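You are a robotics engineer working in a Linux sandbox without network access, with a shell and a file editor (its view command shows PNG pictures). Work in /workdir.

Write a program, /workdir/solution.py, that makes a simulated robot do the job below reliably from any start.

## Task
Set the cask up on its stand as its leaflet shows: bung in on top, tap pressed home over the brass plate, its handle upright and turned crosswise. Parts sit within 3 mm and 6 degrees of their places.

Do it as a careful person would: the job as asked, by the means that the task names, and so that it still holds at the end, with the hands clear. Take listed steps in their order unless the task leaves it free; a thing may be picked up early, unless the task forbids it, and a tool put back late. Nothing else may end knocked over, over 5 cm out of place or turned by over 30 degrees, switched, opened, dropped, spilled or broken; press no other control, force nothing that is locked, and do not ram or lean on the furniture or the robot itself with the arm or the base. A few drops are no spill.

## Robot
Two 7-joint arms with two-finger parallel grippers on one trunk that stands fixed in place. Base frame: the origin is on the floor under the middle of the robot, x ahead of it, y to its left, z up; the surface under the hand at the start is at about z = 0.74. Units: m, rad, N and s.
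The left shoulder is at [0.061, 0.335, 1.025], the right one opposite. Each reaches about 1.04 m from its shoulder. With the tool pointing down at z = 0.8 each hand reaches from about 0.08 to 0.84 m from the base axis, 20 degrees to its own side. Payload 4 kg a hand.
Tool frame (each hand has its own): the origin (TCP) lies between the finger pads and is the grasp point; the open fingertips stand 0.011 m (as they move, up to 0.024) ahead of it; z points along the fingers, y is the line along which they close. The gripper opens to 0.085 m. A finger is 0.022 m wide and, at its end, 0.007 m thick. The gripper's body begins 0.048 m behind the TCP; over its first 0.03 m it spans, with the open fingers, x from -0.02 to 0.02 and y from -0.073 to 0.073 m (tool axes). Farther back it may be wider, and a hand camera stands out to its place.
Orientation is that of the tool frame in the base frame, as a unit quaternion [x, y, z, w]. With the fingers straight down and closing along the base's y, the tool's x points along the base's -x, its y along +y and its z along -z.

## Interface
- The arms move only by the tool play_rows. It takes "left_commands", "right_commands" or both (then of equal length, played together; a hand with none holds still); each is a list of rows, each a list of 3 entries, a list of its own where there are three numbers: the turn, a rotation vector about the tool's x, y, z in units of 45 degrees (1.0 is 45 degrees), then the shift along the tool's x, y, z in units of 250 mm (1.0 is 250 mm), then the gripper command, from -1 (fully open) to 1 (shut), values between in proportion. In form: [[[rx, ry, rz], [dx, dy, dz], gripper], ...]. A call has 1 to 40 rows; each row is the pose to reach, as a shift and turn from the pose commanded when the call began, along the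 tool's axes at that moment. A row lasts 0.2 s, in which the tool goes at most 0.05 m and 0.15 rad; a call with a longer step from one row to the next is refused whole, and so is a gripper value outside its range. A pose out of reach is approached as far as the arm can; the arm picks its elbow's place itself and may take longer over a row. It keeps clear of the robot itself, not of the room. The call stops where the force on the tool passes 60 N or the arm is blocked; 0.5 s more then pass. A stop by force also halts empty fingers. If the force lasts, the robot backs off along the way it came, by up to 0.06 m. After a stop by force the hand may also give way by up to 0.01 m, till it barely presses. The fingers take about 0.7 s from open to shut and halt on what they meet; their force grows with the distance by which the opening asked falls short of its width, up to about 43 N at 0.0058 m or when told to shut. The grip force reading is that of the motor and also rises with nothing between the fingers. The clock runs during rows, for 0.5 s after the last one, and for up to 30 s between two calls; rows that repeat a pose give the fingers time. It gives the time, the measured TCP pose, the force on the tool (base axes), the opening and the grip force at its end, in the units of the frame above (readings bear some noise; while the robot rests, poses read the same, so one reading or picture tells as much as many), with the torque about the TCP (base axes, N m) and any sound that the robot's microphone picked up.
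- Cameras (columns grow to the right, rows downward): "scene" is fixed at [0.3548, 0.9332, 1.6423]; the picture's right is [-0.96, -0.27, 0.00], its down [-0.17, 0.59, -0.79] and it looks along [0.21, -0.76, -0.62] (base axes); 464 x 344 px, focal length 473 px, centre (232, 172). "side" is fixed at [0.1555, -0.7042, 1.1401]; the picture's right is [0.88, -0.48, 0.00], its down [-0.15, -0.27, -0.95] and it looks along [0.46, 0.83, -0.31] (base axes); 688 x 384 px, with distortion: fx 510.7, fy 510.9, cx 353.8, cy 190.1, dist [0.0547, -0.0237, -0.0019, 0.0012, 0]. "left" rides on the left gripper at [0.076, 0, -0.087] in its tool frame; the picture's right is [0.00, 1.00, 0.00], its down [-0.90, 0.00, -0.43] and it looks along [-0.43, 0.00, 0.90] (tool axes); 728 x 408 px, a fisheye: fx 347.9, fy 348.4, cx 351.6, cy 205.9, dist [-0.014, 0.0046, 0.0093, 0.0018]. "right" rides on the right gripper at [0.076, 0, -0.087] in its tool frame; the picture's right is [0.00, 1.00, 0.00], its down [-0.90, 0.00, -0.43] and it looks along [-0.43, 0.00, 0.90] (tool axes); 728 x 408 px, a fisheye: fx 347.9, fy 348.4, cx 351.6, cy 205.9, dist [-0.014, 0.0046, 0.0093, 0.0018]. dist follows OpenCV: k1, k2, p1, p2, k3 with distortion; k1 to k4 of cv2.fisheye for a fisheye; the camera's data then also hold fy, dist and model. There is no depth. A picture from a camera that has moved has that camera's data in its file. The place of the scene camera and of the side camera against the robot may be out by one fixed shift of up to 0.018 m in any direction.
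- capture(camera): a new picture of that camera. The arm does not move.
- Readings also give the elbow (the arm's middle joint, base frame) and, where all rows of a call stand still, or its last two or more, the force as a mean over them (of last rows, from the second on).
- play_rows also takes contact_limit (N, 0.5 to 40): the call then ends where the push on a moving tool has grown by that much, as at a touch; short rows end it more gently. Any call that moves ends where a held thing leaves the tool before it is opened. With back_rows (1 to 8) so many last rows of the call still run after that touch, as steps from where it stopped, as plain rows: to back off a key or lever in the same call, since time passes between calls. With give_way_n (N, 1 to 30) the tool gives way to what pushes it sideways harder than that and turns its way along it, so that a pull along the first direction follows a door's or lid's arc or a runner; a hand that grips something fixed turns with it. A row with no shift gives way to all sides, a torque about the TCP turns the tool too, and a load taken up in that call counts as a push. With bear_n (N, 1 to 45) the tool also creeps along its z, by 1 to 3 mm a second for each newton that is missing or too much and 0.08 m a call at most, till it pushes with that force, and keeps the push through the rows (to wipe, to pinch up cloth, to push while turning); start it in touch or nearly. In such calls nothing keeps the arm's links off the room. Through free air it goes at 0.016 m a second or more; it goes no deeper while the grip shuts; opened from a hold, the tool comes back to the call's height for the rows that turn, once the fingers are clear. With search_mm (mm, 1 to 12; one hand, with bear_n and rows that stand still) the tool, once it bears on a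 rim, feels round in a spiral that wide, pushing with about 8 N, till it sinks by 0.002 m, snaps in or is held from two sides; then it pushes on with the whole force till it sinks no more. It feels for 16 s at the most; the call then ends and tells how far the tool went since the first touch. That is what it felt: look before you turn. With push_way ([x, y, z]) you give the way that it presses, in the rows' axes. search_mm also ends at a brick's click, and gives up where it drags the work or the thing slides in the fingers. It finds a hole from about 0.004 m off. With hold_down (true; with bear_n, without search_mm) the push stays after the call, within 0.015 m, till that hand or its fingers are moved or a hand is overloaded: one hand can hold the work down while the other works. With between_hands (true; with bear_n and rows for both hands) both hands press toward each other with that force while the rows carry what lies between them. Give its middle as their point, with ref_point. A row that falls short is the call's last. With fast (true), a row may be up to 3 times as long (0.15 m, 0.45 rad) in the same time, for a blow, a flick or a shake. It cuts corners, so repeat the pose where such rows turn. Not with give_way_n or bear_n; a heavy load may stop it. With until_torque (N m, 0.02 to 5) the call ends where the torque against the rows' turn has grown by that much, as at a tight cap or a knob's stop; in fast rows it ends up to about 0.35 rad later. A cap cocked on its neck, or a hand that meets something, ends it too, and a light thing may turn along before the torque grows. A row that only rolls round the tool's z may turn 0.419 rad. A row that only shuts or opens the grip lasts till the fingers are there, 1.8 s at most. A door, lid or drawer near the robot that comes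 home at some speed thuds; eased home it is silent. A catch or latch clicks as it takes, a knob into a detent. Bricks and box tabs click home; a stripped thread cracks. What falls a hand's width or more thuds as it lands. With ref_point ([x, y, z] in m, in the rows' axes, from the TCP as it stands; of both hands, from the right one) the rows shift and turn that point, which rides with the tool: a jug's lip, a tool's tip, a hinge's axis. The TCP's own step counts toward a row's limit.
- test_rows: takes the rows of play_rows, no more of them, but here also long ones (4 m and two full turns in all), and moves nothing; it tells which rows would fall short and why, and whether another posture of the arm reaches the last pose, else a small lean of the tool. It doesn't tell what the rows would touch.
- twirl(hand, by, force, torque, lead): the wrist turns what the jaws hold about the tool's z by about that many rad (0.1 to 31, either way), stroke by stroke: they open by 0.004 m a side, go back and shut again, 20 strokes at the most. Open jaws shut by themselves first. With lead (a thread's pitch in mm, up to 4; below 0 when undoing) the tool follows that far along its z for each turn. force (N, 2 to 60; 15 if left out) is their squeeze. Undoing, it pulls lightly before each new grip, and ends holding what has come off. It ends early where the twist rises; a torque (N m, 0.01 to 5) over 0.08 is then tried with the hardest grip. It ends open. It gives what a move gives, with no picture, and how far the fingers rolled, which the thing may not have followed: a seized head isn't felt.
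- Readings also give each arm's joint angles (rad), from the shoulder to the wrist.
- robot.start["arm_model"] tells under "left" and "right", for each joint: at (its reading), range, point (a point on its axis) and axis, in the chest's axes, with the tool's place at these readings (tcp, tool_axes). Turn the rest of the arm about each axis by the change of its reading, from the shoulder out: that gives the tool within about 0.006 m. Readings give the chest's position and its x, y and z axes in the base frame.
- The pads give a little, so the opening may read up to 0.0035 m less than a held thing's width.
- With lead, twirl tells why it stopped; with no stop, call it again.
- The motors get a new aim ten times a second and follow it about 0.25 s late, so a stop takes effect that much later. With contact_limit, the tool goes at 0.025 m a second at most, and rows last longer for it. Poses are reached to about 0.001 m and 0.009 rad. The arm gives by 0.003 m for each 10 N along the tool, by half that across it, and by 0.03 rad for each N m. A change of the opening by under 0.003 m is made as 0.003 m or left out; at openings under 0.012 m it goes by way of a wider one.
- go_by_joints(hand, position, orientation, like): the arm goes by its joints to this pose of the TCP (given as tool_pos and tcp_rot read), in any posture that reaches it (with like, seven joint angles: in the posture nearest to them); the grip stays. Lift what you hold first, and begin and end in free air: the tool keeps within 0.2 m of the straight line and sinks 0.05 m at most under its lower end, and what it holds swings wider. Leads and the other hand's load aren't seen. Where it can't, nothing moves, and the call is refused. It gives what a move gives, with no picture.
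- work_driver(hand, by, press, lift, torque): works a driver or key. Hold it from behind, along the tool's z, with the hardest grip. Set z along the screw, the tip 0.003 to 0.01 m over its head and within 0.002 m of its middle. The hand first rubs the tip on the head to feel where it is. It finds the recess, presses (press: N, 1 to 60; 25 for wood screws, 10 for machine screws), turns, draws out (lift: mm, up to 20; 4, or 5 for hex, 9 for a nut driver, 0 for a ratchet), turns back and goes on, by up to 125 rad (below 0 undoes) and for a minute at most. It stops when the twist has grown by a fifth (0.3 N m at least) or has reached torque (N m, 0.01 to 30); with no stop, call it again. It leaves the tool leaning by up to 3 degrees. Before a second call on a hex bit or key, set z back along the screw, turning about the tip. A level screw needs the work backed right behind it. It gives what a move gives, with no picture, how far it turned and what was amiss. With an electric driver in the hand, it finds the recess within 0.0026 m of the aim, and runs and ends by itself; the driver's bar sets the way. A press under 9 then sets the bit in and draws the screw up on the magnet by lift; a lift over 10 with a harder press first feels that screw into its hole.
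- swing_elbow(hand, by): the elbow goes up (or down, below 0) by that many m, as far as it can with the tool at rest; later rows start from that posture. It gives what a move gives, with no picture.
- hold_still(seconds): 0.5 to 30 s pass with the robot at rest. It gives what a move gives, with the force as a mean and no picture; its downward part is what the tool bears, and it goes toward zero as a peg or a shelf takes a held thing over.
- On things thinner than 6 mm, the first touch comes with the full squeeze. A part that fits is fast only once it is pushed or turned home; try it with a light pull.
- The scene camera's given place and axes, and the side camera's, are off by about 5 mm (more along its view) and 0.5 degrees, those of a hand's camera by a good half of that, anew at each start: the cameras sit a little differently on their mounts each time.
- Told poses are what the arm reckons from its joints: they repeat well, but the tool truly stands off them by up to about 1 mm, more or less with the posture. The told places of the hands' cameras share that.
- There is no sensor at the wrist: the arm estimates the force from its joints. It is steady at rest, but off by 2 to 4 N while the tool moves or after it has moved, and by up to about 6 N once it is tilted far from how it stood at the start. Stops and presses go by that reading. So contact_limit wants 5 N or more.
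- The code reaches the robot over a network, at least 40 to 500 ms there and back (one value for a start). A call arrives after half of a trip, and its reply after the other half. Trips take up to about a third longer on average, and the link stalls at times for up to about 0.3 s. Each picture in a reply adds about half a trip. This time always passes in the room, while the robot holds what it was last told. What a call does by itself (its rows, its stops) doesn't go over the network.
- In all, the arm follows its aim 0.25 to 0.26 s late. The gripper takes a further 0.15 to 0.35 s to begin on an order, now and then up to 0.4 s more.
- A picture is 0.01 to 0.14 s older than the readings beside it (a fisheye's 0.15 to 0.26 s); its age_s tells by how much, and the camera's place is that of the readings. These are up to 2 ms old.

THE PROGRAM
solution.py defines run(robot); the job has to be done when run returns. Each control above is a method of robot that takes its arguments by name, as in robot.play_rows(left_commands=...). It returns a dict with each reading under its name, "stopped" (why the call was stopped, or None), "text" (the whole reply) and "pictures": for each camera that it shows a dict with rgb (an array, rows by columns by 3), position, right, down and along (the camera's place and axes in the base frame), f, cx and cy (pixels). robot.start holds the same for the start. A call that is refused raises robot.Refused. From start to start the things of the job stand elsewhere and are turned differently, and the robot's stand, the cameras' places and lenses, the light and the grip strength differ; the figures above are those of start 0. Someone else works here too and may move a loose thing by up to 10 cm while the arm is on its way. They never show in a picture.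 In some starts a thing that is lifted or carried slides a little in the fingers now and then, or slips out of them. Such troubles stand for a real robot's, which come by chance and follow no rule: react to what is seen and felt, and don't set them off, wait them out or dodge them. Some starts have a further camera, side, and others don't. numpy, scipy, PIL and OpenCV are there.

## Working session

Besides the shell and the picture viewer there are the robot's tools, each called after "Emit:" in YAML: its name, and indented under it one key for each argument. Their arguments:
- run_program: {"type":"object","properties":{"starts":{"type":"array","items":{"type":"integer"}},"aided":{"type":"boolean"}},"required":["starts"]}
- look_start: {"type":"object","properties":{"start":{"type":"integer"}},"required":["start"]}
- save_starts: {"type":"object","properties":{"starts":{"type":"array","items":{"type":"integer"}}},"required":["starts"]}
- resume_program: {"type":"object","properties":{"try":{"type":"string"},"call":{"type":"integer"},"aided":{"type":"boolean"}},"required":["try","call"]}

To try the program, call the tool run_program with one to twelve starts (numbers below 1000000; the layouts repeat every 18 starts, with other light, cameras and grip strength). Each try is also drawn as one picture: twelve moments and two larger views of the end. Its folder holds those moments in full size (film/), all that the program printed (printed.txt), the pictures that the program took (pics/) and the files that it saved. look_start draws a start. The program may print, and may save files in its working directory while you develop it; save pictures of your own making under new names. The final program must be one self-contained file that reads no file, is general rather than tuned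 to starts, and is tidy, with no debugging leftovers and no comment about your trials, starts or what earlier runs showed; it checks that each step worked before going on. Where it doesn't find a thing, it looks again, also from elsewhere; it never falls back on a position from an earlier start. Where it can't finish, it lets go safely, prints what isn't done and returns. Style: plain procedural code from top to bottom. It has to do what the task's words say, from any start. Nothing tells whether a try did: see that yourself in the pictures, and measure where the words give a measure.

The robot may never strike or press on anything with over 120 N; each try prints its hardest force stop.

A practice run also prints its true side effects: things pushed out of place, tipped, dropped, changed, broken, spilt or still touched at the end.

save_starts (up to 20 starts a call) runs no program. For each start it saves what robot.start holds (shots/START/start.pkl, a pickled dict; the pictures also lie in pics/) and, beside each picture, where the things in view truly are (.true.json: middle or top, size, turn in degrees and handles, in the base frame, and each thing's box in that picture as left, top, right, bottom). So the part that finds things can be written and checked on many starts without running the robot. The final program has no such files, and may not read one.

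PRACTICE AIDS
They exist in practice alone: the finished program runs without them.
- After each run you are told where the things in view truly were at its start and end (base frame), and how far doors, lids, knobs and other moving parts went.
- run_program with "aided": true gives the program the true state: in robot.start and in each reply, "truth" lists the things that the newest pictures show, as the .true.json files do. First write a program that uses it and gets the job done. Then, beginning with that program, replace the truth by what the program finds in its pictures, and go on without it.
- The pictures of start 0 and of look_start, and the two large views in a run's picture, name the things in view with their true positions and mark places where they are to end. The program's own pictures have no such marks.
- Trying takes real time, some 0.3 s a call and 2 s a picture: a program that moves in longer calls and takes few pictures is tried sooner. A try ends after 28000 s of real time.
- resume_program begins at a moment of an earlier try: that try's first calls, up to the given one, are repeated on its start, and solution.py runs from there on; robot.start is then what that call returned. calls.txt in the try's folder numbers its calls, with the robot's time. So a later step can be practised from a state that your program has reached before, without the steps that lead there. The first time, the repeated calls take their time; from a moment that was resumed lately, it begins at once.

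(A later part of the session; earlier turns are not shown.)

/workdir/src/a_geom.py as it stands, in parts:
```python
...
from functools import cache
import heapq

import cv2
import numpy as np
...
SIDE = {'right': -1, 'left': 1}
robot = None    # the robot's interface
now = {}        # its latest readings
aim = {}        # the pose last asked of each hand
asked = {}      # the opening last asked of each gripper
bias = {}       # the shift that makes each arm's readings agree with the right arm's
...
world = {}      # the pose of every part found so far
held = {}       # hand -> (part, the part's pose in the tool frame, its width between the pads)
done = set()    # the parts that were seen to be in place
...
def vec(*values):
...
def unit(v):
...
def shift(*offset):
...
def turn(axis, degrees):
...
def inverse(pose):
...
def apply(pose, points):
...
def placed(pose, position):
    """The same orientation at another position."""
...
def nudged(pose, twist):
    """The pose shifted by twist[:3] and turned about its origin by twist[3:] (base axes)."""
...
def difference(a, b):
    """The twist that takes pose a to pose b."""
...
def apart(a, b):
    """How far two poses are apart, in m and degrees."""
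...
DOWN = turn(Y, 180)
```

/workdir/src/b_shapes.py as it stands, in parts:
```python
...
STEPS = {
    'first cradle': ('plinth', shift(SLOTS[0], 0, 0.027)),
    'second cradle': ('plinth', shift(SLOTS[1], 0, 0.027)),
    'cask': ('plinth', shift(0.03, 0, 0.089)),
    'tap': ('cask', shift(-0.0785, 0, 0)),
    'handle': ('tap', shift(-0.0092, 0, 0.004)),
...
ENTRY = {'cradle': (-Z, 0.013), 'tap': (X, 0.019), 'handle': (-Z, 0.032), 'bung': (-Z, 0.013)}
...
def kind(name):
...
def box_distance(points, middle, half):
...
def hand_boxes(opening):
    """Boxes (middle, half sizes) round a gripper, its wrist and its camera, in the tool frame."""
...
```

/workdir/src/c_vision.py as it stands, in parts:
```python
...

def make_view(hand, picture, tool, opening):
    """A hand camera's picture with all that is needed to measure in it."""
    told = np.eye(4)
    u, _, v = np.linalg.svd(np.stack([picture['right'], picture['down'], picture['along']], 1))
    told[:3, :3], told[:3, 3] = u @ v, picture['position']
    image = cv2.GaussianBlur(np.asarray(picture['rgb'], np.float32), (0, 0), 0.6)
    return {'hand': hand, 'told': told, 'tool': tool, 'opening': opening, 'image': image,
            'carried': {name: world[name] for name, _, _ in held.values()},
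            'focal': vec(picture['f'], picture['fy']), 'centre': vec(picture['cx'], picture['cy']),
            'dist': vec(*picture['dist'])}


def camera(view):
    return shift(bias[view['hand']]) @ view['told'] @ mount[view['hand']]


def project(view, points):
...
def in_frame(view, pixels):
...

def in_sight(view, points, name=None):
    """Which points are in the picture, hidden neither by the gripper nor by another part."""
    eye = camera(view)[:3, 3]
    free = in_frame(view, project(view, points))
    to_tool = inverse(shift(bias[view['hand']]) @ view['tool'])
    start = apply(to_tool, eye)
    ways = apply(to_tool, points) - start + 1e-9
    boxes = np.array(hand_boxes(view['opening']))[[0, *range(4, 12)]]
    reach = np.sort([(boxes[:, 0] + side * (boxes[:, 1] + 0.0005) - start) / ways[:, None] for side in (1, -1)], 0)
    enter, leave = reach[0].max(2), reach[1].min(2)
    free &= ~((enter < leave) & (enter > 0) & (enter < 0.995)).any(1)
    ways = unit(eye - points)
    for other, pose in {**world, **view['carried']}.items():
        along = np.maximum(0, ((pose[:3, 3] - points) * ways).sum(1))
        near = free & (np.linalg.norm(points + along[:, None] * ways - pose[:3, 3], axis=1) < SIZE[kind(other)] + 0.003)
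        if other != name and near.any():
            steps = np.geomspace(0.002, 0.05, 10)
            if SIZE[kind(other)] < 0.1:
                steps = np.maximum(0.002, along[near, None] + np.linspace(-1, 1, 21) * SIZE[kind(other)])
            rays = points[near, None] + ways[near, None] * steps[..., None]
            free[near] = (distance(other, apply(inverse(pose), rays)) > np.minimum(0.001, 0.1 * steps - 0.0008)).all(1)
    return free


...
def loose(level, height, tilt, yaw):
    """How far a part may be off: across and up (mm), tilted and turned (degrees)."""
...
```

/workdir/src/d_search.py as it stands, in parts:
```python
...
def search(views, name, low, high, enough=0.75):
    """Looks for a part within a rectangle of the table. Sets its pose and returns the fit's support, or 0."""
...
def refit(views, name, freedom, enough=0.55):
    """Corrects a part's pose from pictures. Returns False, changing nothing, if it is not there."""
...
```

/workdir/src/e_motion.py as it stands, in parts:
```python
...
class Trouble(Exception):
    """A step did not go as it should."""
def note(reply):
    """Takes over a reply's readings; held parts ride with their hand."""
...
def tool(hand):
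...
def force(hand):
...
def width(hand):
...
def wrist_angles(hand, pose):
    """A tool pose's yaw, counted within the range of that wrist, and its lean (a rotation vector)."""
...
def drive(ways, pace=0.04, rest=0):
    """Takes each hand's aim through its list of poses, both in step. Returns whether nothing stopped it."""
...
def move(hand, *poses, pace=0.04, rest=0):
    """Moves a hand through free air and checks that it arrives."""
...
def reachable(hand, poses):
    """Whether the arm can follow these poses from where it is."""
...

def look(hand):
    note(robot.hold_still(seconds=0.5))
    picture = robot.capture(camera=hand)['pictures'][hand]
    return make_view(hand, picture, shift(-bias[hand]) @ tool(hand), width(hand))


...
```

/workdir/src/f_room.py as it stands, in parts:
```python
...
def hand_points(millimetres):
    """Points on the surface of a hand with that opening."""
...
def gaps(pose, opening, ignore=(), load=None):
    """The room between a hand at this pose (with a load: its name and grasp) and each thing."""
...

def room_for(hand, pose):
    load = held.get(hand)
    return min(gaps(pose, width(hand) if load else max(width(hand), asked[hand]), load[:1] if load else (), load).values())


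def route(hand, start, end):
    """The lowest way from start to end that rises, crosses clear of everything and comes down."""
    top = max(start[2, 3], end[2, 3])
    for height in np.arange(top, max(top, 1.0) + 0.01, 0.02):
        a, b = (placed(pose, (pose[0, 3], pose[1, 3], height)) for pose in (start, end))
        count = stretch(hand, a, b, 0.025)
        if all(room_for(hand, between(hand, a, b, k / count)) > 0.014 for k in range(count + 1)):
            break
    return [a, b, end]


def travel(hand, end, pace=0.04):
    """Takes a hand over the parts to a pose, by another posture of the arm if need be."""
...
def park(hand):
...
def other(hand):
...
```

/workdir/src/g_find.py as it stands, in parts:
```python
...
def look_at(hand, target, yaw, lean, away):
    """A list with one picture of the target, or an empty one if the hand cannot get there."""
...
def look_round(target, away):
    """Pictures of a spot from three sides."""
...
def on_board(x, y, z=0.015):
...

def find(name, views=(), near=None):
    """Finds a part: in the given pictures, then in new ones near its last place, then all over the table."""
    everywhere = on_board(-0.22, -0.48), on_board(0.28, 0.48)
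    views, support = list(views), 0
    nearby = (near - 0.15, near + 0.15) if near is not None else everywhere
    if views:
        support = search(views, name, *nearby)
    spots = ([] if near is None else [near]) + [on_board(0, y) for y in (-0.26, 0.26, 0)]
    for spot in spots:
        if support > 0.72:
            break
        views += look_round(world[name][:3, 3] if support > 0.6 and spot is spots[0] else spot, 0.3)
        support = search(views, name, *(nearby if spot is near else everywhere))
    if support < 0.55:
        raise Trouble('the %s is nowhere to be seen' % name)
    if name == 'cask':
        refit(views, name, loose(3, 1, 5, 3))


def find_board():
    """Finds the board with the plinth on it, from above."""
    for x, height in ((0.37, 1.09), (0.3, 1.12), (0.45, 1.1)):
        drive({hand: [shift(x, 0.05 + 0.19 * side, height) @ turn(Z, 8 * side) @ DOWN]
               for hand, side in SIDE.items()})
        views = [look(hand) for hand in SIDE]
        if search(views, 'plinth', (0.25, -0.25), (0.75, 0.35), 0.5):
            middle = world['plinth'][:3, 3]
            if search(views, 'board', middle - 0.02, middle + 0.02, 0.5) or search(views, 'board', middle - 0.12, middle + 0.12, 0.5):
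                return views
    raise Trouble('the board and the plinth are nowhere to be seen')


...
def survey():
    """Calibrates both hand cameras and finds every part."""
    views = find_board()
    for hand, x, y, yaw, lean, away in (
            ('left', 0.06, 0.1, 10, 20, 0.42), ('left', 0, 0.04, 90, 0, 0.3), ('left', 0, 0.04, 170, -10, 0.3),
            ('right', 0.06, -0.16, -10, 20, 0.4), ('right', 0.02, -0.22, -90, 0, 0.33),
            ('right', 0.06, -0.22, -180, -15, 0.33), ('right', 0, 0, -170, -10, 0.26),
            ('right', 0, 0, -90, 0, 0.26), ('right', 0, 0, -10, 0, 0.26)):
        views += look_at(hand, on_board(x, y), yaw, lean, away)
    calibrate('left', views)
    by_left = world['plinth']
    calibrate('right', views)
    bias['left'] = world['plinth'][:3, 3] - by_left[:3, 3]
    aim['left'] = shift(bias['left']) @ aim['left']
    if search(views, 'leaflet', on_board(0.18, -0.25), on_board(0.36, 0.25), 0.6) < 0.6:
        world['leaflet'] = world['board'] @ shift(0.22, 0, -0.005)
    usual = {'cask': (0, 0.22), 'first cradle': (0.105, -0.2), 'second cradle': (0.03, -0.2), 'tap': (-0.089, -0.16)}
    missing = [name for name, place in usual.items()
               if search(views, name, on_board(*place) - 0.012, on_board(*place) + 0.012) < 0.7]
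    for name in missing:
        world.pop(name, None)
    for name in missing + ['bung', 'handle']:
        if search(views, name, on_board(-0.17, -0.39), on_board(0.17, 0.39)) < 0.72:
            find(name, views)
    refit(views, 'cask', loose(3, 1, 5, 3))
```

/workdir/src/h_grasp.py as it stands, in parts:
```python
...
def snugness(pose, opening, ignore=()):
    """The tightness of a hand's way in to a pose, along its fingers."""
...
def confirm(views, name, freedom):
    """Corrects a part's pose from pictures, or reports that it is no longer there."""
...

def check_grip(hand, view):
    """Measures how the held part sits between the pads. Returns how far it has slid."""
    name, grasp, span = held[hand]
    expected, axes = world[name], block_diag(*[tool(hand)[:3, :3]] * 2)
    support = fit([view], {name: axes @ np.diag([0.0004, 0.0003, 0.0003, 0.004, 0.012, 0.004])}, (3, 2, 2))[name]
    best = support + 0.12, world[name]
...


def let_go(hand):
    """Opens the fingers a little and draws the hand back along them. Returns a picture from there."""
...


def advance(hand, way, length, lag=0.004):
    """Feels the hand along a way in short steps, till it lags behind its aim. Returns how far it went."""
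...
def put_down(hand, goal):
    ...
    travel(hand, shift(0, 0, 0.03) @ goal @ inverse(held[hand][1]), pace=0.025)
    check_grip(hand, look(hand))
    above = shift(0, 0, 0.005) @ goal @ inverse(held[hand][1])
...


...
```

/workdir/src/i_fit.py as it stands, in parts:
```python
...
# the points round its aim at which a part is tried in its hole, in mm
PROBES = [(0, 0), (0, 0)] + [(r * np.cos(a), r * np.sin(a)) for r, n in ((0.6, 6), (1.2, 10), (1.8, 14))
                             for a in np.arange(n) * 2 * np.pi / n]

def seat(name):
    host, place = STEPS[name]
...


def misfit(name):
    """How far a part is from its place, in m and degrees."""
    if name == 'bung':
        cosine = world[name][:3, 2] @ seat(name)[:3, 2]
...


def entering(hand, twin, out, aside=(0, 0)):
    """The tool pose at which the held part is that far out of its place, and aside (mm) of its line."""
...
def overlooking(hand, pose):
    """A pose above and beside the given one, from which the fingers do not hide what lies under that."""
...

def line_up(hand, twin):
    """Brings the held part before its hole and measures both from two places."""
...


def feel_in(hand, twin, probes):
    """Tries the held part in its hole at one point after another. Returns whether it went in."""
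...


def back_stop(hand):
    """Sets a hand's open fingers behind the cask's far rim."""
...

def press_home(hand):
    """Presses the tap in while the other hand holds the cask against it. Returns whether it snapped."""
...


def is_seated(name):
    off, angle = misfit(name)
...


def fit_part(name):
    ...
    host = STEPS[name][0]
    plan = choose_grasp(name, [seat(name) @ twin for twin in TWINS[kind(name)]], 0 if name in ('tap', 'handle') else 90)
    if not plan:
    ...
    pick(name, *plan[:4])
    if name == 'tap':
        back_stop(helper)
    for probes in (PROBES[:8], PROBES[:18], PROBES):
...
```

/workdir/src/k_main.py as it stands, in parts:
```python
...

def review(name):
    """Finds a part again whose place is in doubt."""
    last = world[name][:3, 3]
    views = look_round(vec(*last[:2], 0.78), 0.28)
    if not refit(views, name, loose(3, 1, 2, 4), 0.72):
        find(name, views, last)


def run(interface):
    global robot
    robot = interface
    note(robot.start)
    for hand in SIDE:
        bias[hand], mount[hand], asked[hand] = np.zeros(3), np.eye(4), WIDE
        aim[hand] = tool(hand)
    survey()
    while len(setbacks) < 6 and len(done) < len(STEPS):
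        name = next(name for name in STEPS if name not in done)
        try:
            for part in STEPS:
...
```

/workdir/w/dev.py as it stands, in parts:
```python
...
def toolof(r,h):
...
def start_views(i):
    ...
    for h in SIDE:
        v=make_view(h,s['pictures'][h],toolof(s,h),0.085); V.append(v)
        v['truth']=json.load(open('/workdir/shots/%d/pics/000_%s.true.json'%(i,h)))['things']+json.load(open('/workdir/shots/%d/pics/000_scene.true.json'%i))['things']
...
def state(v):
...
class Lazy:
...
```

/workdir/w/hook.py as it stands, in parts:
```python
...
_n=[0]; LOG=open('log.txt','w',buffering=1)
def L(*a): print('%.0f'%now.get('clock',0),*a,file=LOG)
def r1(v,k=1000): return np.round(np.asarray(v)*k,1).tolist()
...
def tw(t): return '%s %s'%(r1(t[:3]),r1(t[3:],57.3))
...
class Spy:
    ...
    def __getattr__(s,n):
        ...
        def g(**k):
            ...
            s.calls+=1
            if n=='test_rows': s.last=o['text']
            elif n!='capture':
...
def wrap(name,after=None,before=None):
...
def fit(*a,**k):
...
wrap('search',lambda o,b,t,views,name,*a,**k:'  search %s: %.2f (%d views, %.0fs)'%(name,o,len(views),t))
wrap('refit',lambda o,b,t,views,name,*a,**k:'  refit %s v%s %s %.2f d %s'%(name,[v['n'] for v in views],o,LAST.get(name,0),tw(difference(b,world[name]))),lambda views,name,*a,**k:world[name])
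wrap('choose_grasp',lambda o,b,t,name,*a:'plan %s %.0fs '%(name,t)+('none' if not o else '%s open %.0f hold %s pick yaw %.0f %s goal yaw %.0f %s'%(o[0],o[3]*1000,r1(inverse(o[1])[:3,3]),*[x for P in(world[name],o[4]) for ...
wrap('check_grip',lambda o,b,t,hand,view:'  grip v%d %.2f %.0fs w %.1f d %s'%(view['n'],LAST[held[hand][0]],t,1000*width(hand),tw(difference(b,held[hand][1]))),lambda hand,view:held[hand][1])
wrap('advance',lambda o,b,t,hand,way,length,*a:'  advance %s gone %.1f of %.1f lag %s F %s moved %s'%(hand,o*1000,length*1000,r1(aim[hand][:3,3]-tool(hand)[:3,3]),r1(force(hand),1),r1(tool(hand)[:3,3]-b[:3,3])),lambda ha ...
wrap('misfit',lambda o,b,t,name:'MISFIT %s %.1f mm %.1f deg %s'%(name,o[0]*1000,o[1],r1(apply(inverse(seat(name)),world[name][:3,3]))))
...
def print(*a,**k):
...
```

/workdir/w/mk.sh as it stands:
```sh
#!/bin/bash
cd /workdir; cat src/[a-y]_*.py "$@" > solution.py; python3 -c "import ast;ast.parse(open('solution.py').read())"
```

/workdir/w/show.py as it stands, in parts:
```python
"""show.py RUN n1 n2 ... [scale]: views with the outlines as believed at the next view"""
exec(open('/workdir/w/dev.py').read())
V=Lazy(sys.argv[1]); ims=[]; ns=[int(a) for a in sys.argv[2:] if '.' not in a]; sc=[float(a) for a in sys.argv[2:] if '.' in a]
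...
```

```bash
cd /workdir && cat > w/sub.py <<'E'
def sub(p,a,b):
    p='/workdir/'+p; s=open(p).read(); assert s.count(a)==1,(p,s.count(a),a); open(p,'w').write(s.replace(a,b))
def block(p,start,end,new):
    p='/workdir/'+p; s=open(p).read(); a=s.index(start); b=s.index(end,a+1) if end else len(s); open(p,'w').write(s[:a]+new+s[b:])
E
python3 - <<'E'
exec(open('/workdir/w/sub.py').read())
block('src/c_vision.py','def make_view','def camera','''def make_view(hand, picture, hands):
    """A hand camera's picture with all that is needed to measure in it (hands: told pose and opening)."""
    told = np.eye(4)
    u, _, v = np.linalg.svd(np.stack([picture['right'], picture['down'], picture['along']], 1))
    told[:3, :3], told[:3, 3] = u @ v, picture['position']
    image = cv2.GaussianBlur(np.asarray(picture['rgb'], np.float32), (0, 0), 0.6)
    return {'hand': hand, 'told': told, 'hands': hands, 'image': image,
            'carried': {name: world[name] for name, _, _ in held.values()},
            'focal': vec(picture['f'], picture['fy']), 'centre': vec(picture['cx'], picture['cy']),
            'dist': vec(*picture['dist'])}


''')
block('src/c_vision.py','def in_sight','    ways = unit(eye - points)','''def behind_hand(view, hand, points):
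    """Which points that hand hides."""
    pose, opening = view['hands'][hand]
    to_tool = inverse(shift(bias[hand]) @ pose)
    start = apply(to_tool, camera(view)[:3, 3])
    ways = apply(to_tool, points) - start + 1e-9
    boxes = np.delete(hand_boxes(opening), [1, 2, 3] if hand == view['hand'] else [], 0)
    reach = np.sort([(boxes[:, 0] + side * (boxes[:, 1] + 0.0005) - start) / ways[:, None] for side in (1, -1)], 0)
    enter, leave = reach[0].max(2), reach[1].min(2)
    return ((enter < leave) & (enter > 0) & (enter < 0.995)).any(1)


def in_sight(view, points, name=None):
    """Which points are in the picture, hidden neither by a hand nor by another part."""
    eye = camera(view)[:3, 3]
    free = in_frame(view, project(view, points))
    for hand, (pose, _) in view['hands'].items():
        if np.linalg.norm(pose[:3, 3] - eye) < 0.35:
            free &= ~behind_hand(view, hand, points)
''')
sub('src/e_motion.py',"    return make_view(hand, picture, shift(-bias[hand]) @ tool(hand), width(hand))","    return make_view(hand, picture, {h: (shift(-bias[h]) @ tool(h), width(h)) for h in SIDE})")
block('w/hook.py','def look','def ps','''_look=look
def look(hand):
    v=_look(hand); r=robot.cap; p=r['pictures'][hand]; v['truth']=r.get('truth'); v['n']=_n[0]
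    _pk.dump({'pic':{'rgb':cv2.imencode('.png',p['rgb'])[1]},'view':{k:x for k,x in v.items() if k!='image'},'bias':dict(bias),'truth':r.get('truth'),'world':dict(world),'mount':dict(mount),'held':dict(held),'clock':now['clock']},open('v%03d.pkl'%_n[0],'wb'))
    _n[0]+=1
    return v
def vs_truth(views,name):
    T=[t for v in views for t in v['truth'] or [] if t['name'].split()[-1]==kind(name)]
    if not T: return ''
    t=min(T[::-1],key=lambda t:round(np.linalg.norm(world[name][:3,3]-t['centre']),2))
    return 'err %s tilt %s'%(r1(world[name][:3,3]-t['centre']),t['tilt'])
''')
sub('w/hook.py',"            if n=='test_rows'","            if n=='capture': s.cap=o\n            if n=='test_rows'")
block('w/hook.py',"wrap('check_grip'","wrap('advance'",'''wrap('check_grip',lambda o,b,t,hand,views:'  grip v%s %.2f %.0fs w %.1f d %s %s'%([v['n'] for v in views],LAST[held[hand][0]],t,1000*width(hand),tw(difference(b,held[hand][1])),vs_truth(views,held[hand][0])),lambda hand,views:held[hand][1])
''')
sub('w/hook.py',"'  refit %s v%s %s %.2f d %s'%(name,[v['n'] for v in views],o,LAST.get(name,0),tw(difference(b,world[name])))","'  refit %s v%s %s %.2f d %s %s'%(name,[v['n'] for v in views][-3:],o,LAST.get(name,0),tw(difference(b,world[name])),vs_truth(views,name))")
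sub('w/dev.py',"v=make_view(h,s['pictures'][h],toolof(s,h),0.085)","v=make_view(h,s['pictures'][h],{k:(toolof(s,k),0.085) for k in SIDE})")

block('src/f_room.py','def room_for','def route','''def room_for(hand, pose):
    """The least room between a hand at this pose, with what it holds, and the things or the other hand."""
    load = held.get(hand)
    opening = width(hand) if load else max(width(hand), asked[hand])
    room = list(gaps(pose, opening, load[:1] if load else (), load).values())
    if apart(pose, tool(other(hand)))[0] < 0.35:
        points = apply(inverse(tool(other(hand))) @ pose, hand_points(round(opening * 1000)))
        room += [box_distance(points, *solid).min() for solid in hand_boxes(width(other(hand)))]
    return min(room)


''')
block('src/g_find.py','def find(','def find_board','''def find(name, views=(), near=None):
    """Finds a part: in the given pictures, then in new ones near its last place, then all over the table."""
    spots = [on_board(x, y) for x, y in ((0, -0.26), (0, 0.26), (0, 0), (0.15, -0.42), (0.15, 0.42))]
    if near is not None:
        spots = [near] + sorted(spots, key=lambda spot: np.linalg.norm(spot - near))
    best = 0, world.get(name)
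    for spot in spots:
        views = list(views) or look_round(vec(*spot[:2], 0.77), 0.32)
        support = search(views, name, spot - (0.24, 0.17, 0), spot + (0.24, 0.17, 0))
        if 0 < support < 0.72:
            views = look_round(world[name][:3, 3], 0.22)
            support = search(views, name, world[name][:3, 3] - 0.02, world[name][:3, 3] + 0.02)
        if support > best[0]:
            best = support, world[name]
        if support > 0.72:
            if name == 'cask':
                refit(views, name, loose(3, 1, 5, 3))
            return
        views = ()
    if best[1] is not None:
        world[name] = best[1]
    if best[0] < 0.6:
        raise Trouble('the %s is nowhere to be seen' % name)


''')
sub('src/g_find.py',"            find(name, views)\n","            find(name, near=world[name][:3, 3] if name in world else None)\n")

block('src/h_grasp.py','def check_grip','def let_go','''def check_grip(hand, views):
    """Measures how the held part sits between the pads, from pictures taken as the hand now stands."""
    name, _, span = held[hand]
    expected, axes = world[name], block_diag(*[tool(hand)[:3, :3]] * 2)
    firm = np.diag([0.0004, 0.0003, 0.0004, 0.004, 0.012, 0.004])
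    slack = np.diag([0.0005 if len(views) == 1 else 0.003, 0.0004, 0.003, 0.006, 0.06, 0.006])
    best = fit(views, {name: axes @ firm}, (3, 2, 2))[name] + (0.1 if len(views) == 1 else -0.05), world[name]
    for x, z, angle in product((0, -0.005, 0.005), (0, 0.004, 0.008, -0.004), (0, -0.2, 0.2)):
        if best[0] > 0.86:
            break
        world[name] = nudged(expected, axes @ vec(x, 0, z, 0, angle, 0))
        support = fit(views, {name: axes @ slack}, (8, 5, 3, 2, 2))[name] - 0.02 * np.count_nonzero((x, z, angle))
        best = max(best, (support, world[name]), key=lambda result: result[0])
    world[name] = best[1] if best[0] > 0.5 else expected
    held[hand] = name, inverse(tool(hand)) @ world[name], span


''')
sub('src/a_geom.py',"import heapq\n","import heapq\nfrom itertools import product\n")
sub('src/h_grasp.py',"check_grip(hand, look(hand))","check_grip(hand, [look(hand)])")
block('src/i_fit.py','def line_up','def feel_in','''def stand_by(hand):
    """Brings the other hand to where it sees the held part from the side. Returns whether it got there."""
    helper, target = other(hand), world[held[hand][0]][:3, 3]
    across = (wrist_angles(hand, aim[hand])[0] * SIDE[helper] + 45) % 180 - 45
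    asked[helper] = 0.02
    for yaw, tilt, away in product((np.clip(across, 5, 95), 50), (30, 20), (0.2, 0.24)):
        pose = turn(Z, yaw * SIDE[helper]) @ turn(X, -tilt * SIDE[helper]) @ DOWN
        sight = unit(vec(-0.25, -0.7 * SIDE[helper], 1))
        pose = placed(pose, target - apply(pose, vec(0.076, 0, -0.087) + away * sight))
        if room_for(helper, pose) > 0.015:
            way = route(helper, aim[helper], pose)
            if reachable(helper, way):
                move(helper, *way)
                return True
    return False


def side_view(hand, host):
    """A picture by the other hand, its place corrected so that it shows the host where this hand saw it."""
    view, known = look(other(hand)), world[host]
    seen = refit([view], host, loose(2, 2, 0.05, 0.05))
    view['told'] = shift(known[:3, 3] - world[host][:3, 3]) @ view['told']
    world[host] = known
    return [view] if seen else []


def line_up(hand, twin):
    """Brings the held part before its hole and measures both, each from two places."""
    name = held[hand][0]
    host, depth = STEPS[name][0], ENTRY[kind(name)][1]
    travel(hand, overlooking(hand, entering(hand, twin, depth + 0.014)), pace=0.025)
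    views = [look(hand)]
    confirm(views, host, loose(3, 1, 1, 2))
    check_grip(hand, views)
    near = entering(hand, twin, depth + 0.014)
    move(hand, placed(near, (*near[:2, 3], aim[hand][2, 3])), near, pace=0.015)
    beside = stand_by(hand)
    views.append(look(hand))
    confirm(views, host, loose(2, 1.5, 1, 1))
    check_grip(hand, views[1:] + (side_view(hand, host) if beside else []))
    if snugness(entering(hand, twin, 0), width(hand) + 0.004, [name]) == np.inf:
        raise Trouble('the %s has slid too far in the fingers' % name)


''')
block('src/i_fit.py','def press_home','def is_seated','''def press_home(hand, twin):
    """Presses the tap in while the other hand holds the cask against it. Returns whether it snapped."""
    helper, way = other(hand), world['cask'][:3, 0]
    anchor = {h: tool(h)[:3, 3] for h in SIDE}
    home = entering(hand, twin, 0.001)[:3, 3] + seat('cask')[:3, 3] - world['cask'][:3, 3]
    for _ in range(25):
        common = np.clip(0.6 * (home - tool(hand)[:3, 3]) @ way, -0.001, 0.001)
        steps = {}
        for h, inward in ((hand, 0.002), (helper, -0.002)):
            off = anchor[h] - tool(h)[:3, 3]
            steps[h] = [shift(0.6 * (off - (off @ way) * way) + (common + inward) * way) @ aim[h]]
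        moving = drive(steps, pace=0.001)
        snapped = 'snap' in now['text']
        closed = (tool(hand)[:3, 3] - anchor[hand] - tool(helper)[:3, 3] + anchor[helper]) @ way
        if snapped or not moving or -force(hand) @ way > 48 or closed > 0.008:
            break
    drive({h: [tool(h)] for h in SIDE}, pace=0.003)
    return snapped


def withdraw(helper):
    """Takes the hand away from behind the cask."""
    move(helper, shift(0.012 * world['cask'][:3, 0]) @ tool(helper), pace=0.006)
    move(helper, aim[helper] @ shift(0, 0, -0.07))


''')
block('src/i_fit.py',"    if name == 'tap':\n        back_stop","    if name == 'bung'",'''    for probes in (PROBES[:4], PROBES[:8], PROBES[8:14], PROBES[14:]):
        line_up(hand, twin)
        if name == 'tap':
            back_stop(helper)
        entered = feel_in(hand, twin, probes)
        if name == 'tap':
            if entered and not press_home(hand, twin):
                print('NO SNAP')
            withdraw(helper)
        park(helper)
        if entered:
            break
        move(hand, entering(hand, twin, ENTRY[kind(name)][1] + 0.014), pace=0.01)
    else:
        raise Trouble('the %s does not go into its hole' % name)
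''')
sub('src/i_fit.py',"0 if name in ('tap', 'handle') else 90","90 if kind(name) == 'cradle' else 5")
block('src/i_fit.py',"PROBES =","def seat",'''PROBES = [(0, 0), (0, 0)] + [(r * np.cos(a), r * np.sin(a)) for r, n in ((0.6, 6), (1.2, 6), (1.8, 8))
                             for a in np.arange(n) * 2 * np.pi / n]


''')
block('src/k_main.py','def review','def run','''def review(name):
    """Finds a part again whose place is in doubt: where it was, in its seat, or elsewhere."""
    last = world[name]
    views = look_round(vec(*last[:2, 3], 0.78), 0.28)
    if name in STEPS and np.linalg.norm(last[:3, 3] - seat(name)[:3, 3]) < 0.08:
        for host in ('plinth', 'cask', 'tap'):
            if host == 'plinth' or host in done:
                world[host] = seat(host) if host == 'tap' else world[host]
                refit(views, host, loose(5, 1, 0.1 if host == 'plinth' else 3, 3))
        world[name] = seat(name)
        if refit(views, name, loose(2, 3, 3, 2), 0.7):
            return
    world[name] = last
    if not refit(views, name, loose(3, 1, 2, 4), 0.72):
        done.discard(name)
        find(name, views, last[:3, 3])


''')
sub('src/k_main.py',"len(setbacks) < 6","len(setbacks) < 3")
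E
w/mk.sh w/hook.py; cat > w/lg.sh <<'E'
#!/bin/bash
# lg.sh RUN from to [pattern to drop]
d=$(ls -d /workdir/runs/$1* | head -1)
awk -v a=$2 -v b=$3 '$1+0>=a && $1+0<=b || $1+0==0' $d/log.txt | grep -v -e "reach .* True" -e "    two" -e "${4:-zzzz}" | sed 's/, / /g; s/ True//; s/-0\.0\b/0/g; s/\b0\.0\b/0/g' | cut -c1-170
E
chmod +x w/lg.sh
```

```text
(no output)
```

Emit:
run_program:
  starts: [7]
  aided: true

```text
start 7: the program ran to its end; ended at 529 s after 471 calls; force stops 0; side effects: none; picture: runs/019_start7/film.png
truly, at the start (base frame, m): cask cradle middle [0.539, -0.15, 0.781], turned -90.0 degrees; cask cradle middle [0.614, -0.15, 0.781], turned -90.0 degrees; small oak cask middle [0.509, 0.27, 0.803], turned -90.0 degrees; tap handle middle [0.554, -0.23, 0.775], turned 157.0 degrees; wooden bung middle [0.345, -0.153, 0.765], turned 37.0 degrees; wooden cask tap middle [0.42, -0.11, 0.761], turned -90.0 degrees; cask plinth middle [0.509, 0.05, 0.759], turned -90.0 degrees; cask work board middle [0.509, 0.05, 0.756], turned -90.0 degrees; cask leaflet middle [0.842, -0.033, 0.873], turned -81.0 degrees
truly, at the end (base frame, m): cask cradle middle [0.5, 0.052, 0.786], turned -90.0 degrees; cask cradle middle [0.58, 0.052, 0.786], turned -90.0 degrees; small oak cask middle [0.539, 0.052, 0.848], turned -90.0 degrees; tap handle middle [0.452, 0.051, 0.852], turned -84.0 degrees; wooden bung middle [0.539, 0.053, 0.902], turned 41.0 degrees; wooden cask tap middle [0.461, 0.052, 0.848], turned -90.0 degrees
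the arms were stopped: stopped in row 1 (left hand): the held thing left the tool; the commanded pose is now the measured one
the handle does not sit right
the bung does not sit right
529 s robot, 528 s real, done 5 setbacks ['cask', 'handle', 'bung']
```

```bash
cd /workdir && w/lg.sh 019 75 600 "refit plinth\|refit cask v\[[2-3]" 
```

```text
82   grip v[13] 0.90 0s w 12.0 d [-0.2 0.4 0] [0.1 0.4 0.1] err [-0.2 -1.1 -0.6] tilt 1
92   grip v[14 15] 0.91 0s w 12.0 d [0.3 0.4 -0.3] [-0.1 0.1 -0.4] err [0.7 -0.7 -0.3] tilt 0
102   advance right gone 15.6 of 22.0 lag [-0.3 0 -6.7] F [-2.4 -4.2 6.7] moved [0.6 0.6 -15.6]
116   refit first cradle v[16 17] 0.91 d [0.2 0 0.3] [0 -0.2 0.1] err [0 -0.2 0] tilt 0
116 MISFIT first cradle 0.7 mm 0.4 deg [0.5 0 0.4]
116 plan second cradle 0s right open 28 hold [0 0 13.0] pick yaw -90 [0 -0.1] goal yaw -90 [-0.1 0.1]
120   refit second cradle v[18] 0.95 d [0.5 -0.2 -0.2] [0.2 0.1 0.1] err [0.7 -0.8 0] tilt 0
120   refit tap v[18] 0.97 d [0.5 -0.1 -0.1] [0 0 0.2] err [0.8 -0.6 0] tilt 90
120   refit handle v[18] 0.98 d [0.3 -0.1 0] [0 0.1 0] err [0.6 -0.7 0.1] tilt 0
120   refit bung v[18] 0.88 d [0.3 -0.1 0] [0 0 0] err [0.6 -0.6 -0.1] tilt 0
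123   refit second cradle v[18 19] 0.94 d [-0.2 0 -0.2] [0 0 -0.2] err [0.5 -0.8 -0.2] tilt 0
134   grip v[20] 0.83 0s w 12.0 d [0.1 0.5 0.2] [0 -0.6 0.2] err [0 -1.1 -0.6] tilt 0
144   grip v[21 22] 0.86 0s w 12.0 d [0.6 0.4 3.6] [-0.3 -0.2 -0.2] err [0.4 -1.3 0.5] tilt 0
154   advance right gone 15.7 of 22.0 lag [-0.9 0.2 -6.2] F [-0.6 -3.0 9.1] moved [0.4 0.5 -15.7]
167   refit second cradle v[23 24] 0.91 d [-0.1 -0.3 -0.2] [-0.2 0.3 0.2] err [1.0 -1.0 -0.3] tilt 0
167 MISFIT second cradle 0.5 mm 0.2 deg [0.5 0.2 -0.1]
184 MISFIT cask 226.4 mm 0.4 deg [-30.2 220.0 -43.9]
184     !! 150 ['stopped in row 1 (left hand): the held thing left the tool; the commanded pose is now the measured one'] stopped in row 1 (left hand): the held thing lef
185 PRINT the arms were stopped: stopped in row 1 (left hand): the held thing left the tool; the commanded pose is now the measured one
203 MISFIT cask 226.8 mm 3.4 deg [-30.1 220.6 -43.6]
238   refit cask v[41 42] 0.95 d [0.2 -0.2 0.2] [1.4 -0.1 -0.5] err [0.5 -1.0 0] tilt 90
238 MISFIT cask 0.9 mm 1.8 deg [0.8 0 0.5]
242   refit cask v[43 44] 0.96 d [0 0.2 0.1] [0.4 0 -0.1] err [0.5 -0.7 0.2] tilt 90
246   refit cask v[45 46] 0.82 d [-0.1 -0.2 0.4] [0 0 0.4] err [0.5 -1.0 0.6] tilt 90
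252 MISFIT cask 1.2 mm 2.2 deg [0.7 0 1.0]
256   refit cask v[47 48] 0.74 d [0.5 0.2 0.1] [0.3 0.2 0.1] err [-0.1 -0.8 1.1] tilt 90
260   refit cask v[49 50] 0.73 d [-0.4 -0.4 0.4] [0.1 -0.2 0] err [-0.3 -0.4 0.4] tilt 90
264   refit cask v[51 52] 0.81 d [-0.4 -0.5 -0.8] [0.1 -0.1 0] err [0.4 -1.0 0.8] tilt 90
268   refit cask v[53 54] 0.80 d [0.7 0.6 0.6] [-0.1 0 0.1] err [0.4 -0.9 0.3] tilt 90
277   refit cask v[55 56] 0.93 d [-0.2 0.1 0] [0.1 -0.1 -0.5] err [0.2 -0.8 -0.1] tilt 90
277 MISFIT cask 0.7 mm 0.3 deg [0.4 0.5 0.3]
277 plan tap 0s right open 38 hold [-22.0 0 18.7] pick yaw -0 [-0.2 -0.1] goal yaw -0 [0.2 -0.1]
287   refit tap v[57] 0.96 d [0.2 0 0] [0.1 -0.2 0] err [0.5 -0.5 0] tilt 90
287   refit bung v[57] 0.89 d [-0.2 0 -0.1] [0 0 0] err [0.1 -0.5 -0.2] tilt 0
289   refit tap v[57 58] 0.93 d [0.1 0.1 -0.2] [-0.1 -0.1 0] err [0.6 -0.4 -0.2] tilt 90
300   refit cask v[59] 0.92 d [-0.2 -0.5 0.5] [0 0.1 0] err [0 -1.3 0.4] tilt 90
300   grip v[59] 0.94 0s w 21.9 d [-0.3 -1.1 -0.1] [-0.1 0.1 -0.1] err [-0.1 -0.7 -0.2] tilt 90
309   refit cask v[59 60] 0.93 d [-0.1 0 0.3] [0 0 0] err [-0.1 -1.3 0.7] tilt 90
310   refit cask v[61] 0.97 d [0.4 1.1 -0.3] [0 0 0] err [0.2 -0.2 0.4] tilt 90
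310   grip v[60 61] 0.91 0s w 21.9 d [0.8 0.1 -0.8] [0 -0.1 -0.1] err [-0.8 -0.8 0.5] tilt 90
318   advance left gone 4.8 of 5.5 lag [-0.1 0.5 -2.4] F [1.3 0.8 -1.6] moved [-4.8 -0.3 -0.6]
328   advance right gone 22.9 of 28.0 lag [5.9 -0.7 0.4] F [-9.0 -1.7 0.2] moved [22.9 0.4 0.6]
337     !! 304 ['heard: snap'] None
356   refit cask v[62 63] 0.94 d [-1.9 0.6 -0.2] [0 0 0] err [-0.1 -0.7 0.6] tilt 90
356   refit tap v[62 63] 0.97 d [0.7 0.1 0.9] [0.6 -1.1 -0.1] err [-0.2 -0.8 -0.4] tilt 90
356 MISFIT tap 1.0 mm 1.0 deg [0.4 0.3 -0.9]
356 MISFIT cask 1.3 mm 0.5 deg [-1.2 -0.1 0.6]
356 plan handle 0s right open 52 hold [4.0 0 30.7] pick yaw -114 [-0.1 0] goal yaw -0 [0.2 -0.1]
362   refit handle v[64] 0.99 d [0.2 0.2 -0.1] [-0.2 0.1 0.2] err [0.4 -0.4 0.1] tilt 0
365   refit handle v[64 65] 0.99 d [0 0 -0.1] [0 0 0.3] err [0.4 -0.4 0] tilt 0
377   refit tap v[66] 1.00 d [0.5 0 -0.1] [0 0 -0.2] err [0 -1.1 0.3] tilt 90
377   grip v[66] 0.92 0s w 36.0 d [-0.7 -0.6 -0.4] [0 0.2 0] err [0.6 0.2 -0.7] tilt 0
386   refit tap v[66 67] 0.95 d [0.2 0.3 -1.0] [0.1 -0.1 0] err [0.1 -0.8 -0.7] tilt 90
388   refit tap v[68] 0.95 d [0.6 -1.0 -0.7] [0 0 0] err [0.7 -1.8 -1.4] tilt 90
388   grip v[67 68] 0.56 1s w 36.0 d [-0.7 -0.5 5.9] [0 1.4 0] err [0.5 -0.7 -1.4] tilt 0
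403   advance right gone 36.8 of 41.0 lag [2.2 -0.5 -3.5] F [-0.3 -1.4 4.9] moved [-1.4 0.9 -36.8]
415   refit tap v[69 70] 0.90 d [-0.1 -0.1 -0.1] [-0.4 1.2 0.3] err [0 -0.9 -0.8] tilt 90
415   refit handle v[69 70] 0.89 d [1.8 0 3.9] [-1.5 -3.3 -0.6] err [0.4 -0.8 1.5] tilt 0
415 MISFIT handle 2.2 mm 4.8 deg [0.4 0 2.1]
415 PRINT the handle does not sit right
415 plan handle 1s right open 52 hold [7.5 0 30.7] pick yaw -1 [-1.3 -3.6] goal yaw -0 [0.2 -0.1]
419   refit handle v[71] 0.88 d [-0.2 0 0.1] [-0.1 0.4 -0.4] err [0.2 -0.8 1.6] tilt 0
421   refit handle v[71 72] 0.92 d [0.2 0.2 -0.6] [0 0.1 0.5] err [0.4 -0.7 1.0] tilt 0
431   refit tap v[73] 1.00 d [0.7 -0.2 -0.2] [0 0 0.1] err [0.1 -1.3 0.3] tilt 90
431   grip v[73] 0.80 0s w 36.0 d [0.5 -0.5 0.5] [0 -0.4 0] err [0.2 0 2.1] tilt 3
439   refit tap v[73 74] 0.95 d [0.1 0.2 -0.7] [-0.1 -0.1 0.1] err [0.2 -1.1 -0.4] tilt 90
440   refit tap v[75] 0.92 d [0.6 -0.7 -0.6] [0 0 0] err [0.8 -1.8 -1.1] tilt 90
440   grip v[74 75] 0.40 1s w 36.0 d [-0.5 -0.2 6.5] [0 5.1 0] err [0.2 -0.9 -0.3] tilt 4
455   advance right gone 36.9 of 41.0 lag [1.4 -0.6 -4.5] F [-0.6 -1.3 7.1] moved [-1.0 1.1 -36.9]
468   refit tap v[76 77] 0.96 d [0.8 0.3 0.1] [-0.1 0.3 0.1] err [-0.1 -0.8 -0.3] tilt 90
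468   refit handle v[76 77] 0.93 d [0.6 -0.7 1.2] [-0.9 0.9 -0.3] err [-0.8 -1.5 0.1] tilt 0
468 MISFIT handle 0.9 mm 1.0 deg [-0.5 -0.7 0.4]
468 plan bung 1s right open 48 hold [0 0 24.2] pick yaw -15 [0 0] goal yaw -15 [0.2 -0.1]
472   refit bung v[78] 0.96 d [0 0.1 -0.1] [0 0 0] err [0.3 -0.4 -0.2] tilt 0
475   refit bung v[78 79] 0.95 d [0 0 -0.1] [0 -0.1 0] err [0.3 -0.5 -0.3] tilt 0
487   refit cask v[80] 0.99 d [0.8 0.5 -0.5] [-0.8 0.1 0.3] err [-0.3 -0.2 0.1] tilt 90
487   grip v[80] 0.84 0s w 31.5 d [0 -0.6 0.1] [0 -0.1 0] err [0.4 -0.4 -0.3] tilt 0
496   refit cask v[80 81] 0.99 d [0 -0.1 0.1] [-0.2 0 0] err [-0.3 -0.3 0.2] tilt 90
497   refit cask v[82] 0.99 d [0.4 0.4 -0.3] [0 0 0] err [0.1 0.2 -0.1] tilt 90
497   grip v[81 82] 0.44 1s w 31.2 d [0.5 0.1 3.1] [0 2.4 0] err [-0.6 -0.5 0.2] tilt 1
508   advance right gone 15.7 of 22.0 lag [1.2 0.1 -6.6] F [-1.7 -1.1 9.4] moved [-0.4 -0.1 -15.7]
516   advance right gone 1.0 of 20.0 lag [0.2 -0.8 -25.3] F [-3.1 -4.2 34.1] moved [0.9 1.0 -1.0]
526   refit cask v[83 84] 0.99 d [0.7 0.1 -0.2] [0 -0.1 0.1] err [0.4 -1.2 0] tilt 90
526   refit bung v[83 84] 0.79 d [-0.4 -0.2 -2.3] [0.5 -1.1 0] err [-0.4 -0.9 -0.5] tilt 1
526 MISFIT bung 2.6 mm 2.2 deg [-0.6 0.6 -2.5]
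526 PRINT the bung does not sit right
529 PRINT 529 s robot 528 s real done 5 setbacks ['cask' 'handle' 'bung']
```

```bash
cd /workdir && cat > w/tr.py <<'E'
"""tr.py RUN from to names..."""
import sys,pickle,glob
d=glob.glob('/workdir/runs/%s*'%sys.argv[1])[0]; last=None
for n in range(int(sys.argv[2]),int(sys.argv[3])+1):
    try: v=pickle.load(open('%s/v%03d.pkl'%(d,n),'rb'))
    except FileNotFoundError: break
    s=' | '.join('%s %s %.0f %.0f'%(t['name'].split()[-1],[round(c*1000) for c in t['centre']],t['yaw'],t['tilt']) for t in v['truth'] or [] if t['name'].split()[-1] in sys.argv[4:])
    if s!=last and s: print(n,'%.0f'%v['clock'],s); last=s
E
python3 w/tr.py 019 68 90 handle tap; awk '$1>=176 && $1<=186' runs/019_start7/log.txt | cut -c1-170;  python3 w/tr.py 019 25 42 cask
```

```text
68 388 handle [450, 51, 893] -91 0 | tap [460, 52, 848] -90 90
69 412 handle [451, 52, 852] -90 0 | tap [460, 52, 848] -90 90
73 431 handle [509, 14, 976] -91 3 | tap [460, 52, 848] -90 90
74 439 handle [450, 51, 892] -91 4 | tap [460, 52, 848] -90 90
76 465 handle [452, 52, 852] -90 0 | tap [461, 52, 848] -90 90
80 487 handle [451, 51, 852] -84 0 | tap [461, 52, 848] -90 90
83 524 handle [452, 51, 852] -84 1 | tap [461, 52, 848] -90 90
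178   refit cask v[27, 28] True 0.79 d [-0.1, 0.4, 0.7] [0.0, 0.0, -0.2] err [0.1, -0.1, 0.6] tilt 90
179     two r p [509.3, 198.0, 797.3] lag [-0.2, -0.5, -0.4] F [0.3, -1.2, -1.5] l p [510.4, 341.8, 796.7] lag [-1.1, -0.4, 0.3] F [-0.2, 2.7, -2.1]
180     two r p [509.2, 198.1, 796.9] lag [-0.4, 1.9, -0.5] F [-0.7, -4.6, -1.8] l p [510.2, 341.5, 797.2] lag [-1.9, -3.5, 0.0] F [1.8, 5.9, -0.2]
181     two r p [509.3, 198.3, 795.7] lag [-0.6, 4.3, 0.7] F [-0.4, -8.2, -0.6] l p [509.9, 341.3, 798.1] lag [-2.5, -6.7, -1.1] F [0.4, 10.5, -1.2]
182     two r p [509.4, 198.8, 795.9] lag [-1.0, 6.5, 1.7] F [-0.6, -11.1, -0.7] l p [509.6, 341.4, 796.9] lag [-2.7, -10.1, -1.1] F [2.0, 15.4, 0.8]
183     two r p [509.4, 198.7, 796.0] lag [-1.3, 8.9, 2.5] F [-2.0, -15.4, -0.6] l p [509.5, 341.3, 797.0] lag [-2.9, -13.7, -1.1] F [0.7, 20.1, 1.3]
184     two r p [509.5, 198.8, 796.0] lag [-1.8, 11.2, 3.4] F [-2.4, -18.7, -1.0] l p [509.3, 341.1, 797.0] lag [-2.8, -17.1, -1.1] F [-0.4, 25.4, 1.6]
184 MISFIT cask 226.4 mm 0.4 deg [-30.2, 220.0, -43.9]
184     !! 150 ['stopped in row 1 (left hand): the held thing left the tool; the commanded pose is now the measured one'] stopped in row 1 (left hand): the held thing lef
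185     two r p [510.5, 196.4, 797.5] lag [0.0, 0.0, 0.0] F [0.6, -2.1, -0.7] l p [509.3, 338.8, 799.4] lag [0.0, 0.0, 0.0] F [-0.9, 0.8, -2.6]
185 PRINT the arms were stopped: stopped in row 1 (left hand): the held thing left the tool; the commanded pose is now the measured one
25 172 cask [509, 270, 803] -90 90
29 190 cask [509, 270, 803] -89 90
33 208 cask [510, 270, 885] -90 90
35 218 cask [541, 49, 885] -90 90
37 223 cask [539, 52, 854] -91 90
39 227 cask [540, 51, 851] -90 90
41 237 cask [540, 51, 848] -90 90
```

View /workdir/runs/019_start7/film.png

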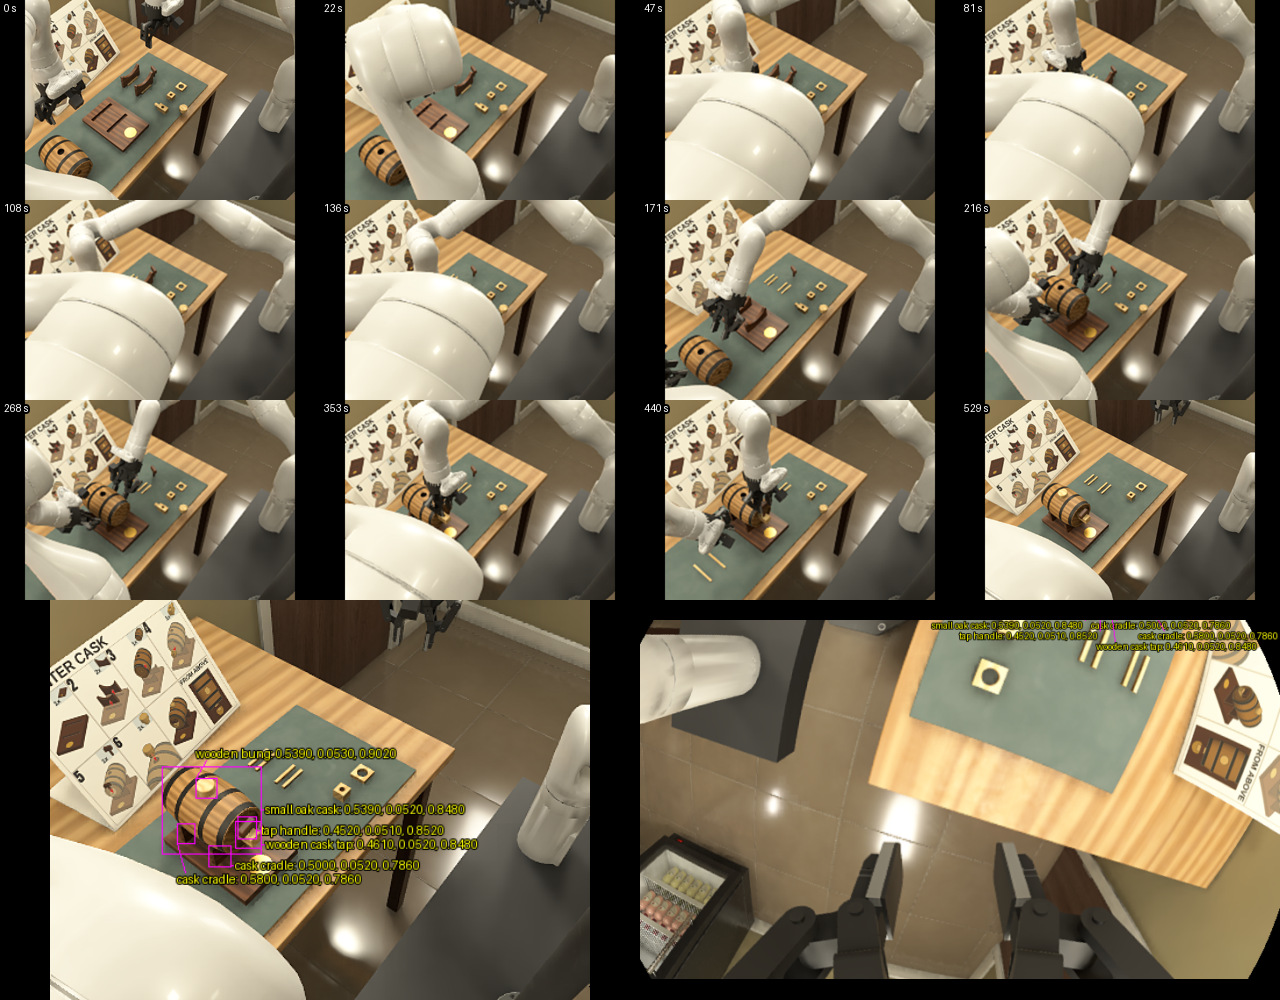

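```bash
cd /workdir && python3 w/tr.py 019 0 90 plinth; python3 - <<'E'
exec(open('/workdir/w/dev.py').read())
V=Lazy('019'); best=[]
for n in range(0,85):
    v=V[n]; state(V[12]); L=world['leaflet']
    g=np.stack(np.meshgrid(np.linspace(0.21,-0.21,900),np.linspace(1,0,640)),-1)
    P=apply(L,np.stack([g[...,1]*0.1345,g[...,0],g[...,1]*0.265],-1))
    Q=P[::40,::40].reshape(-1,3); f=in_sight(v,Q,'leaflet').mean(); d=np.linalg.norm(camera(v)[:3,3]-Q.mean(0))
    best.append((f/d,n))
print(sorted(best)[-4:])
E
tail -5 runs/019_start7/calls.txt | cut -c1-200
```

```text
0 3 plinth [509, 50, 759] -90 0
23 165 plinth [509, 51, 759] -90 0
[(np.float64(1.0153834672992534), 5), (np.float64(1.0234087794509636), 44), (np.float64(1.0436610988978339), 13), (np.float64(1.0577711454779626), 43)]
467 523.6 s capture
468 525.2 s play_rows
469 526.2 s hold_still
470 526.3 s capture
471 529.4 s play_rows
```

```bash
cd /workdir && cat > w/state.py <<'E'
"""state.py RUN n > snippet that restores the program's state"""
import sys,pickle,glob,numpy as np
d=pickle.load(open(glob.glob('/workdir/runs/%s*/v%03d.pkl'%(sys.argv[1],int(sys.argv[2])))[0],'rb'))
print('''
def restore(r):
    global robot
    robot=Spy(r); now.update(r.start); array=np.array''')
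for k in('world','mount','bias'): print('    %s.update({%s})'%(k,', '.join('%r: array(%r)'%(a,b.tolist()) for a,b in d[k].items())))
print("    for h in SIDE: aim[h]=tool(h); asked[h]=width(h)")
E
python3 w/state.py 019 84 > w/st.py; cat > w/e7.py <<'E'
def tr(tag):
    T=robot.capture(camera='right')['truth']
    L(tag,' | '.join('%s %s %.0f %.0f'%(t['name'].split()[-1],[round(c*1000) for c in t['centre']],t['yaw'],t['tilt']) for t in T if t['name'].split()[-1] in('handle','bung','cask')),'F',r1(force('right'),1))
def run(r):
    restore(r)
    for p in ('tap','handle','bung'): world[p]=seat(p)
    look_at('right',apply(world['leaflet'],vec(0.065,0,0.13)),-5,25,0.3)
    look_at('right',world['handle'][:3,3],-5,5,0.22)
    for i in range(6): tr('rest'); note(robot.hold_still(seconds=10))
    asked.update(left=0.0,right=0.0)
    p=world['cask']@shift(0.0,0,0.069+0.026)@turn(X,-25)@turn(Z,10)@DOWN@shift(0,0,-0.006)
    p=shift(0,0.011,0)@p
    travel('left',shift(0,0,0.03)@p); move('left',p,pace=0.01); advance('left',-Z,0.04,0.02); tr('held down')
    p=world['handle']@shift(-0.008,0,0.025+0.03)@turn(Y,-15)@DOWN
    travel('right',shift(0,0,0.03)@p); move('right',p,pace=0.01)
    for i in range(12):
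        advance('right',-Z,0.003,0.02); tr('press')
    move('right',shift(-0.01,0,0.03)@tool('right'),pace=0.01); tr('off')
    for i in range(4): advance('left',-Z,0.004,0.04)
    move('left',shift(0,0,0.03)@tool('left'),pace=0.01); tr('off')
    for i in range(3): note(robot.hold_still(seconds=10)); tr('rest')
E
w/mk.sh w/hook.py w/st.py w/e7.py
```

```text
(no output)
```

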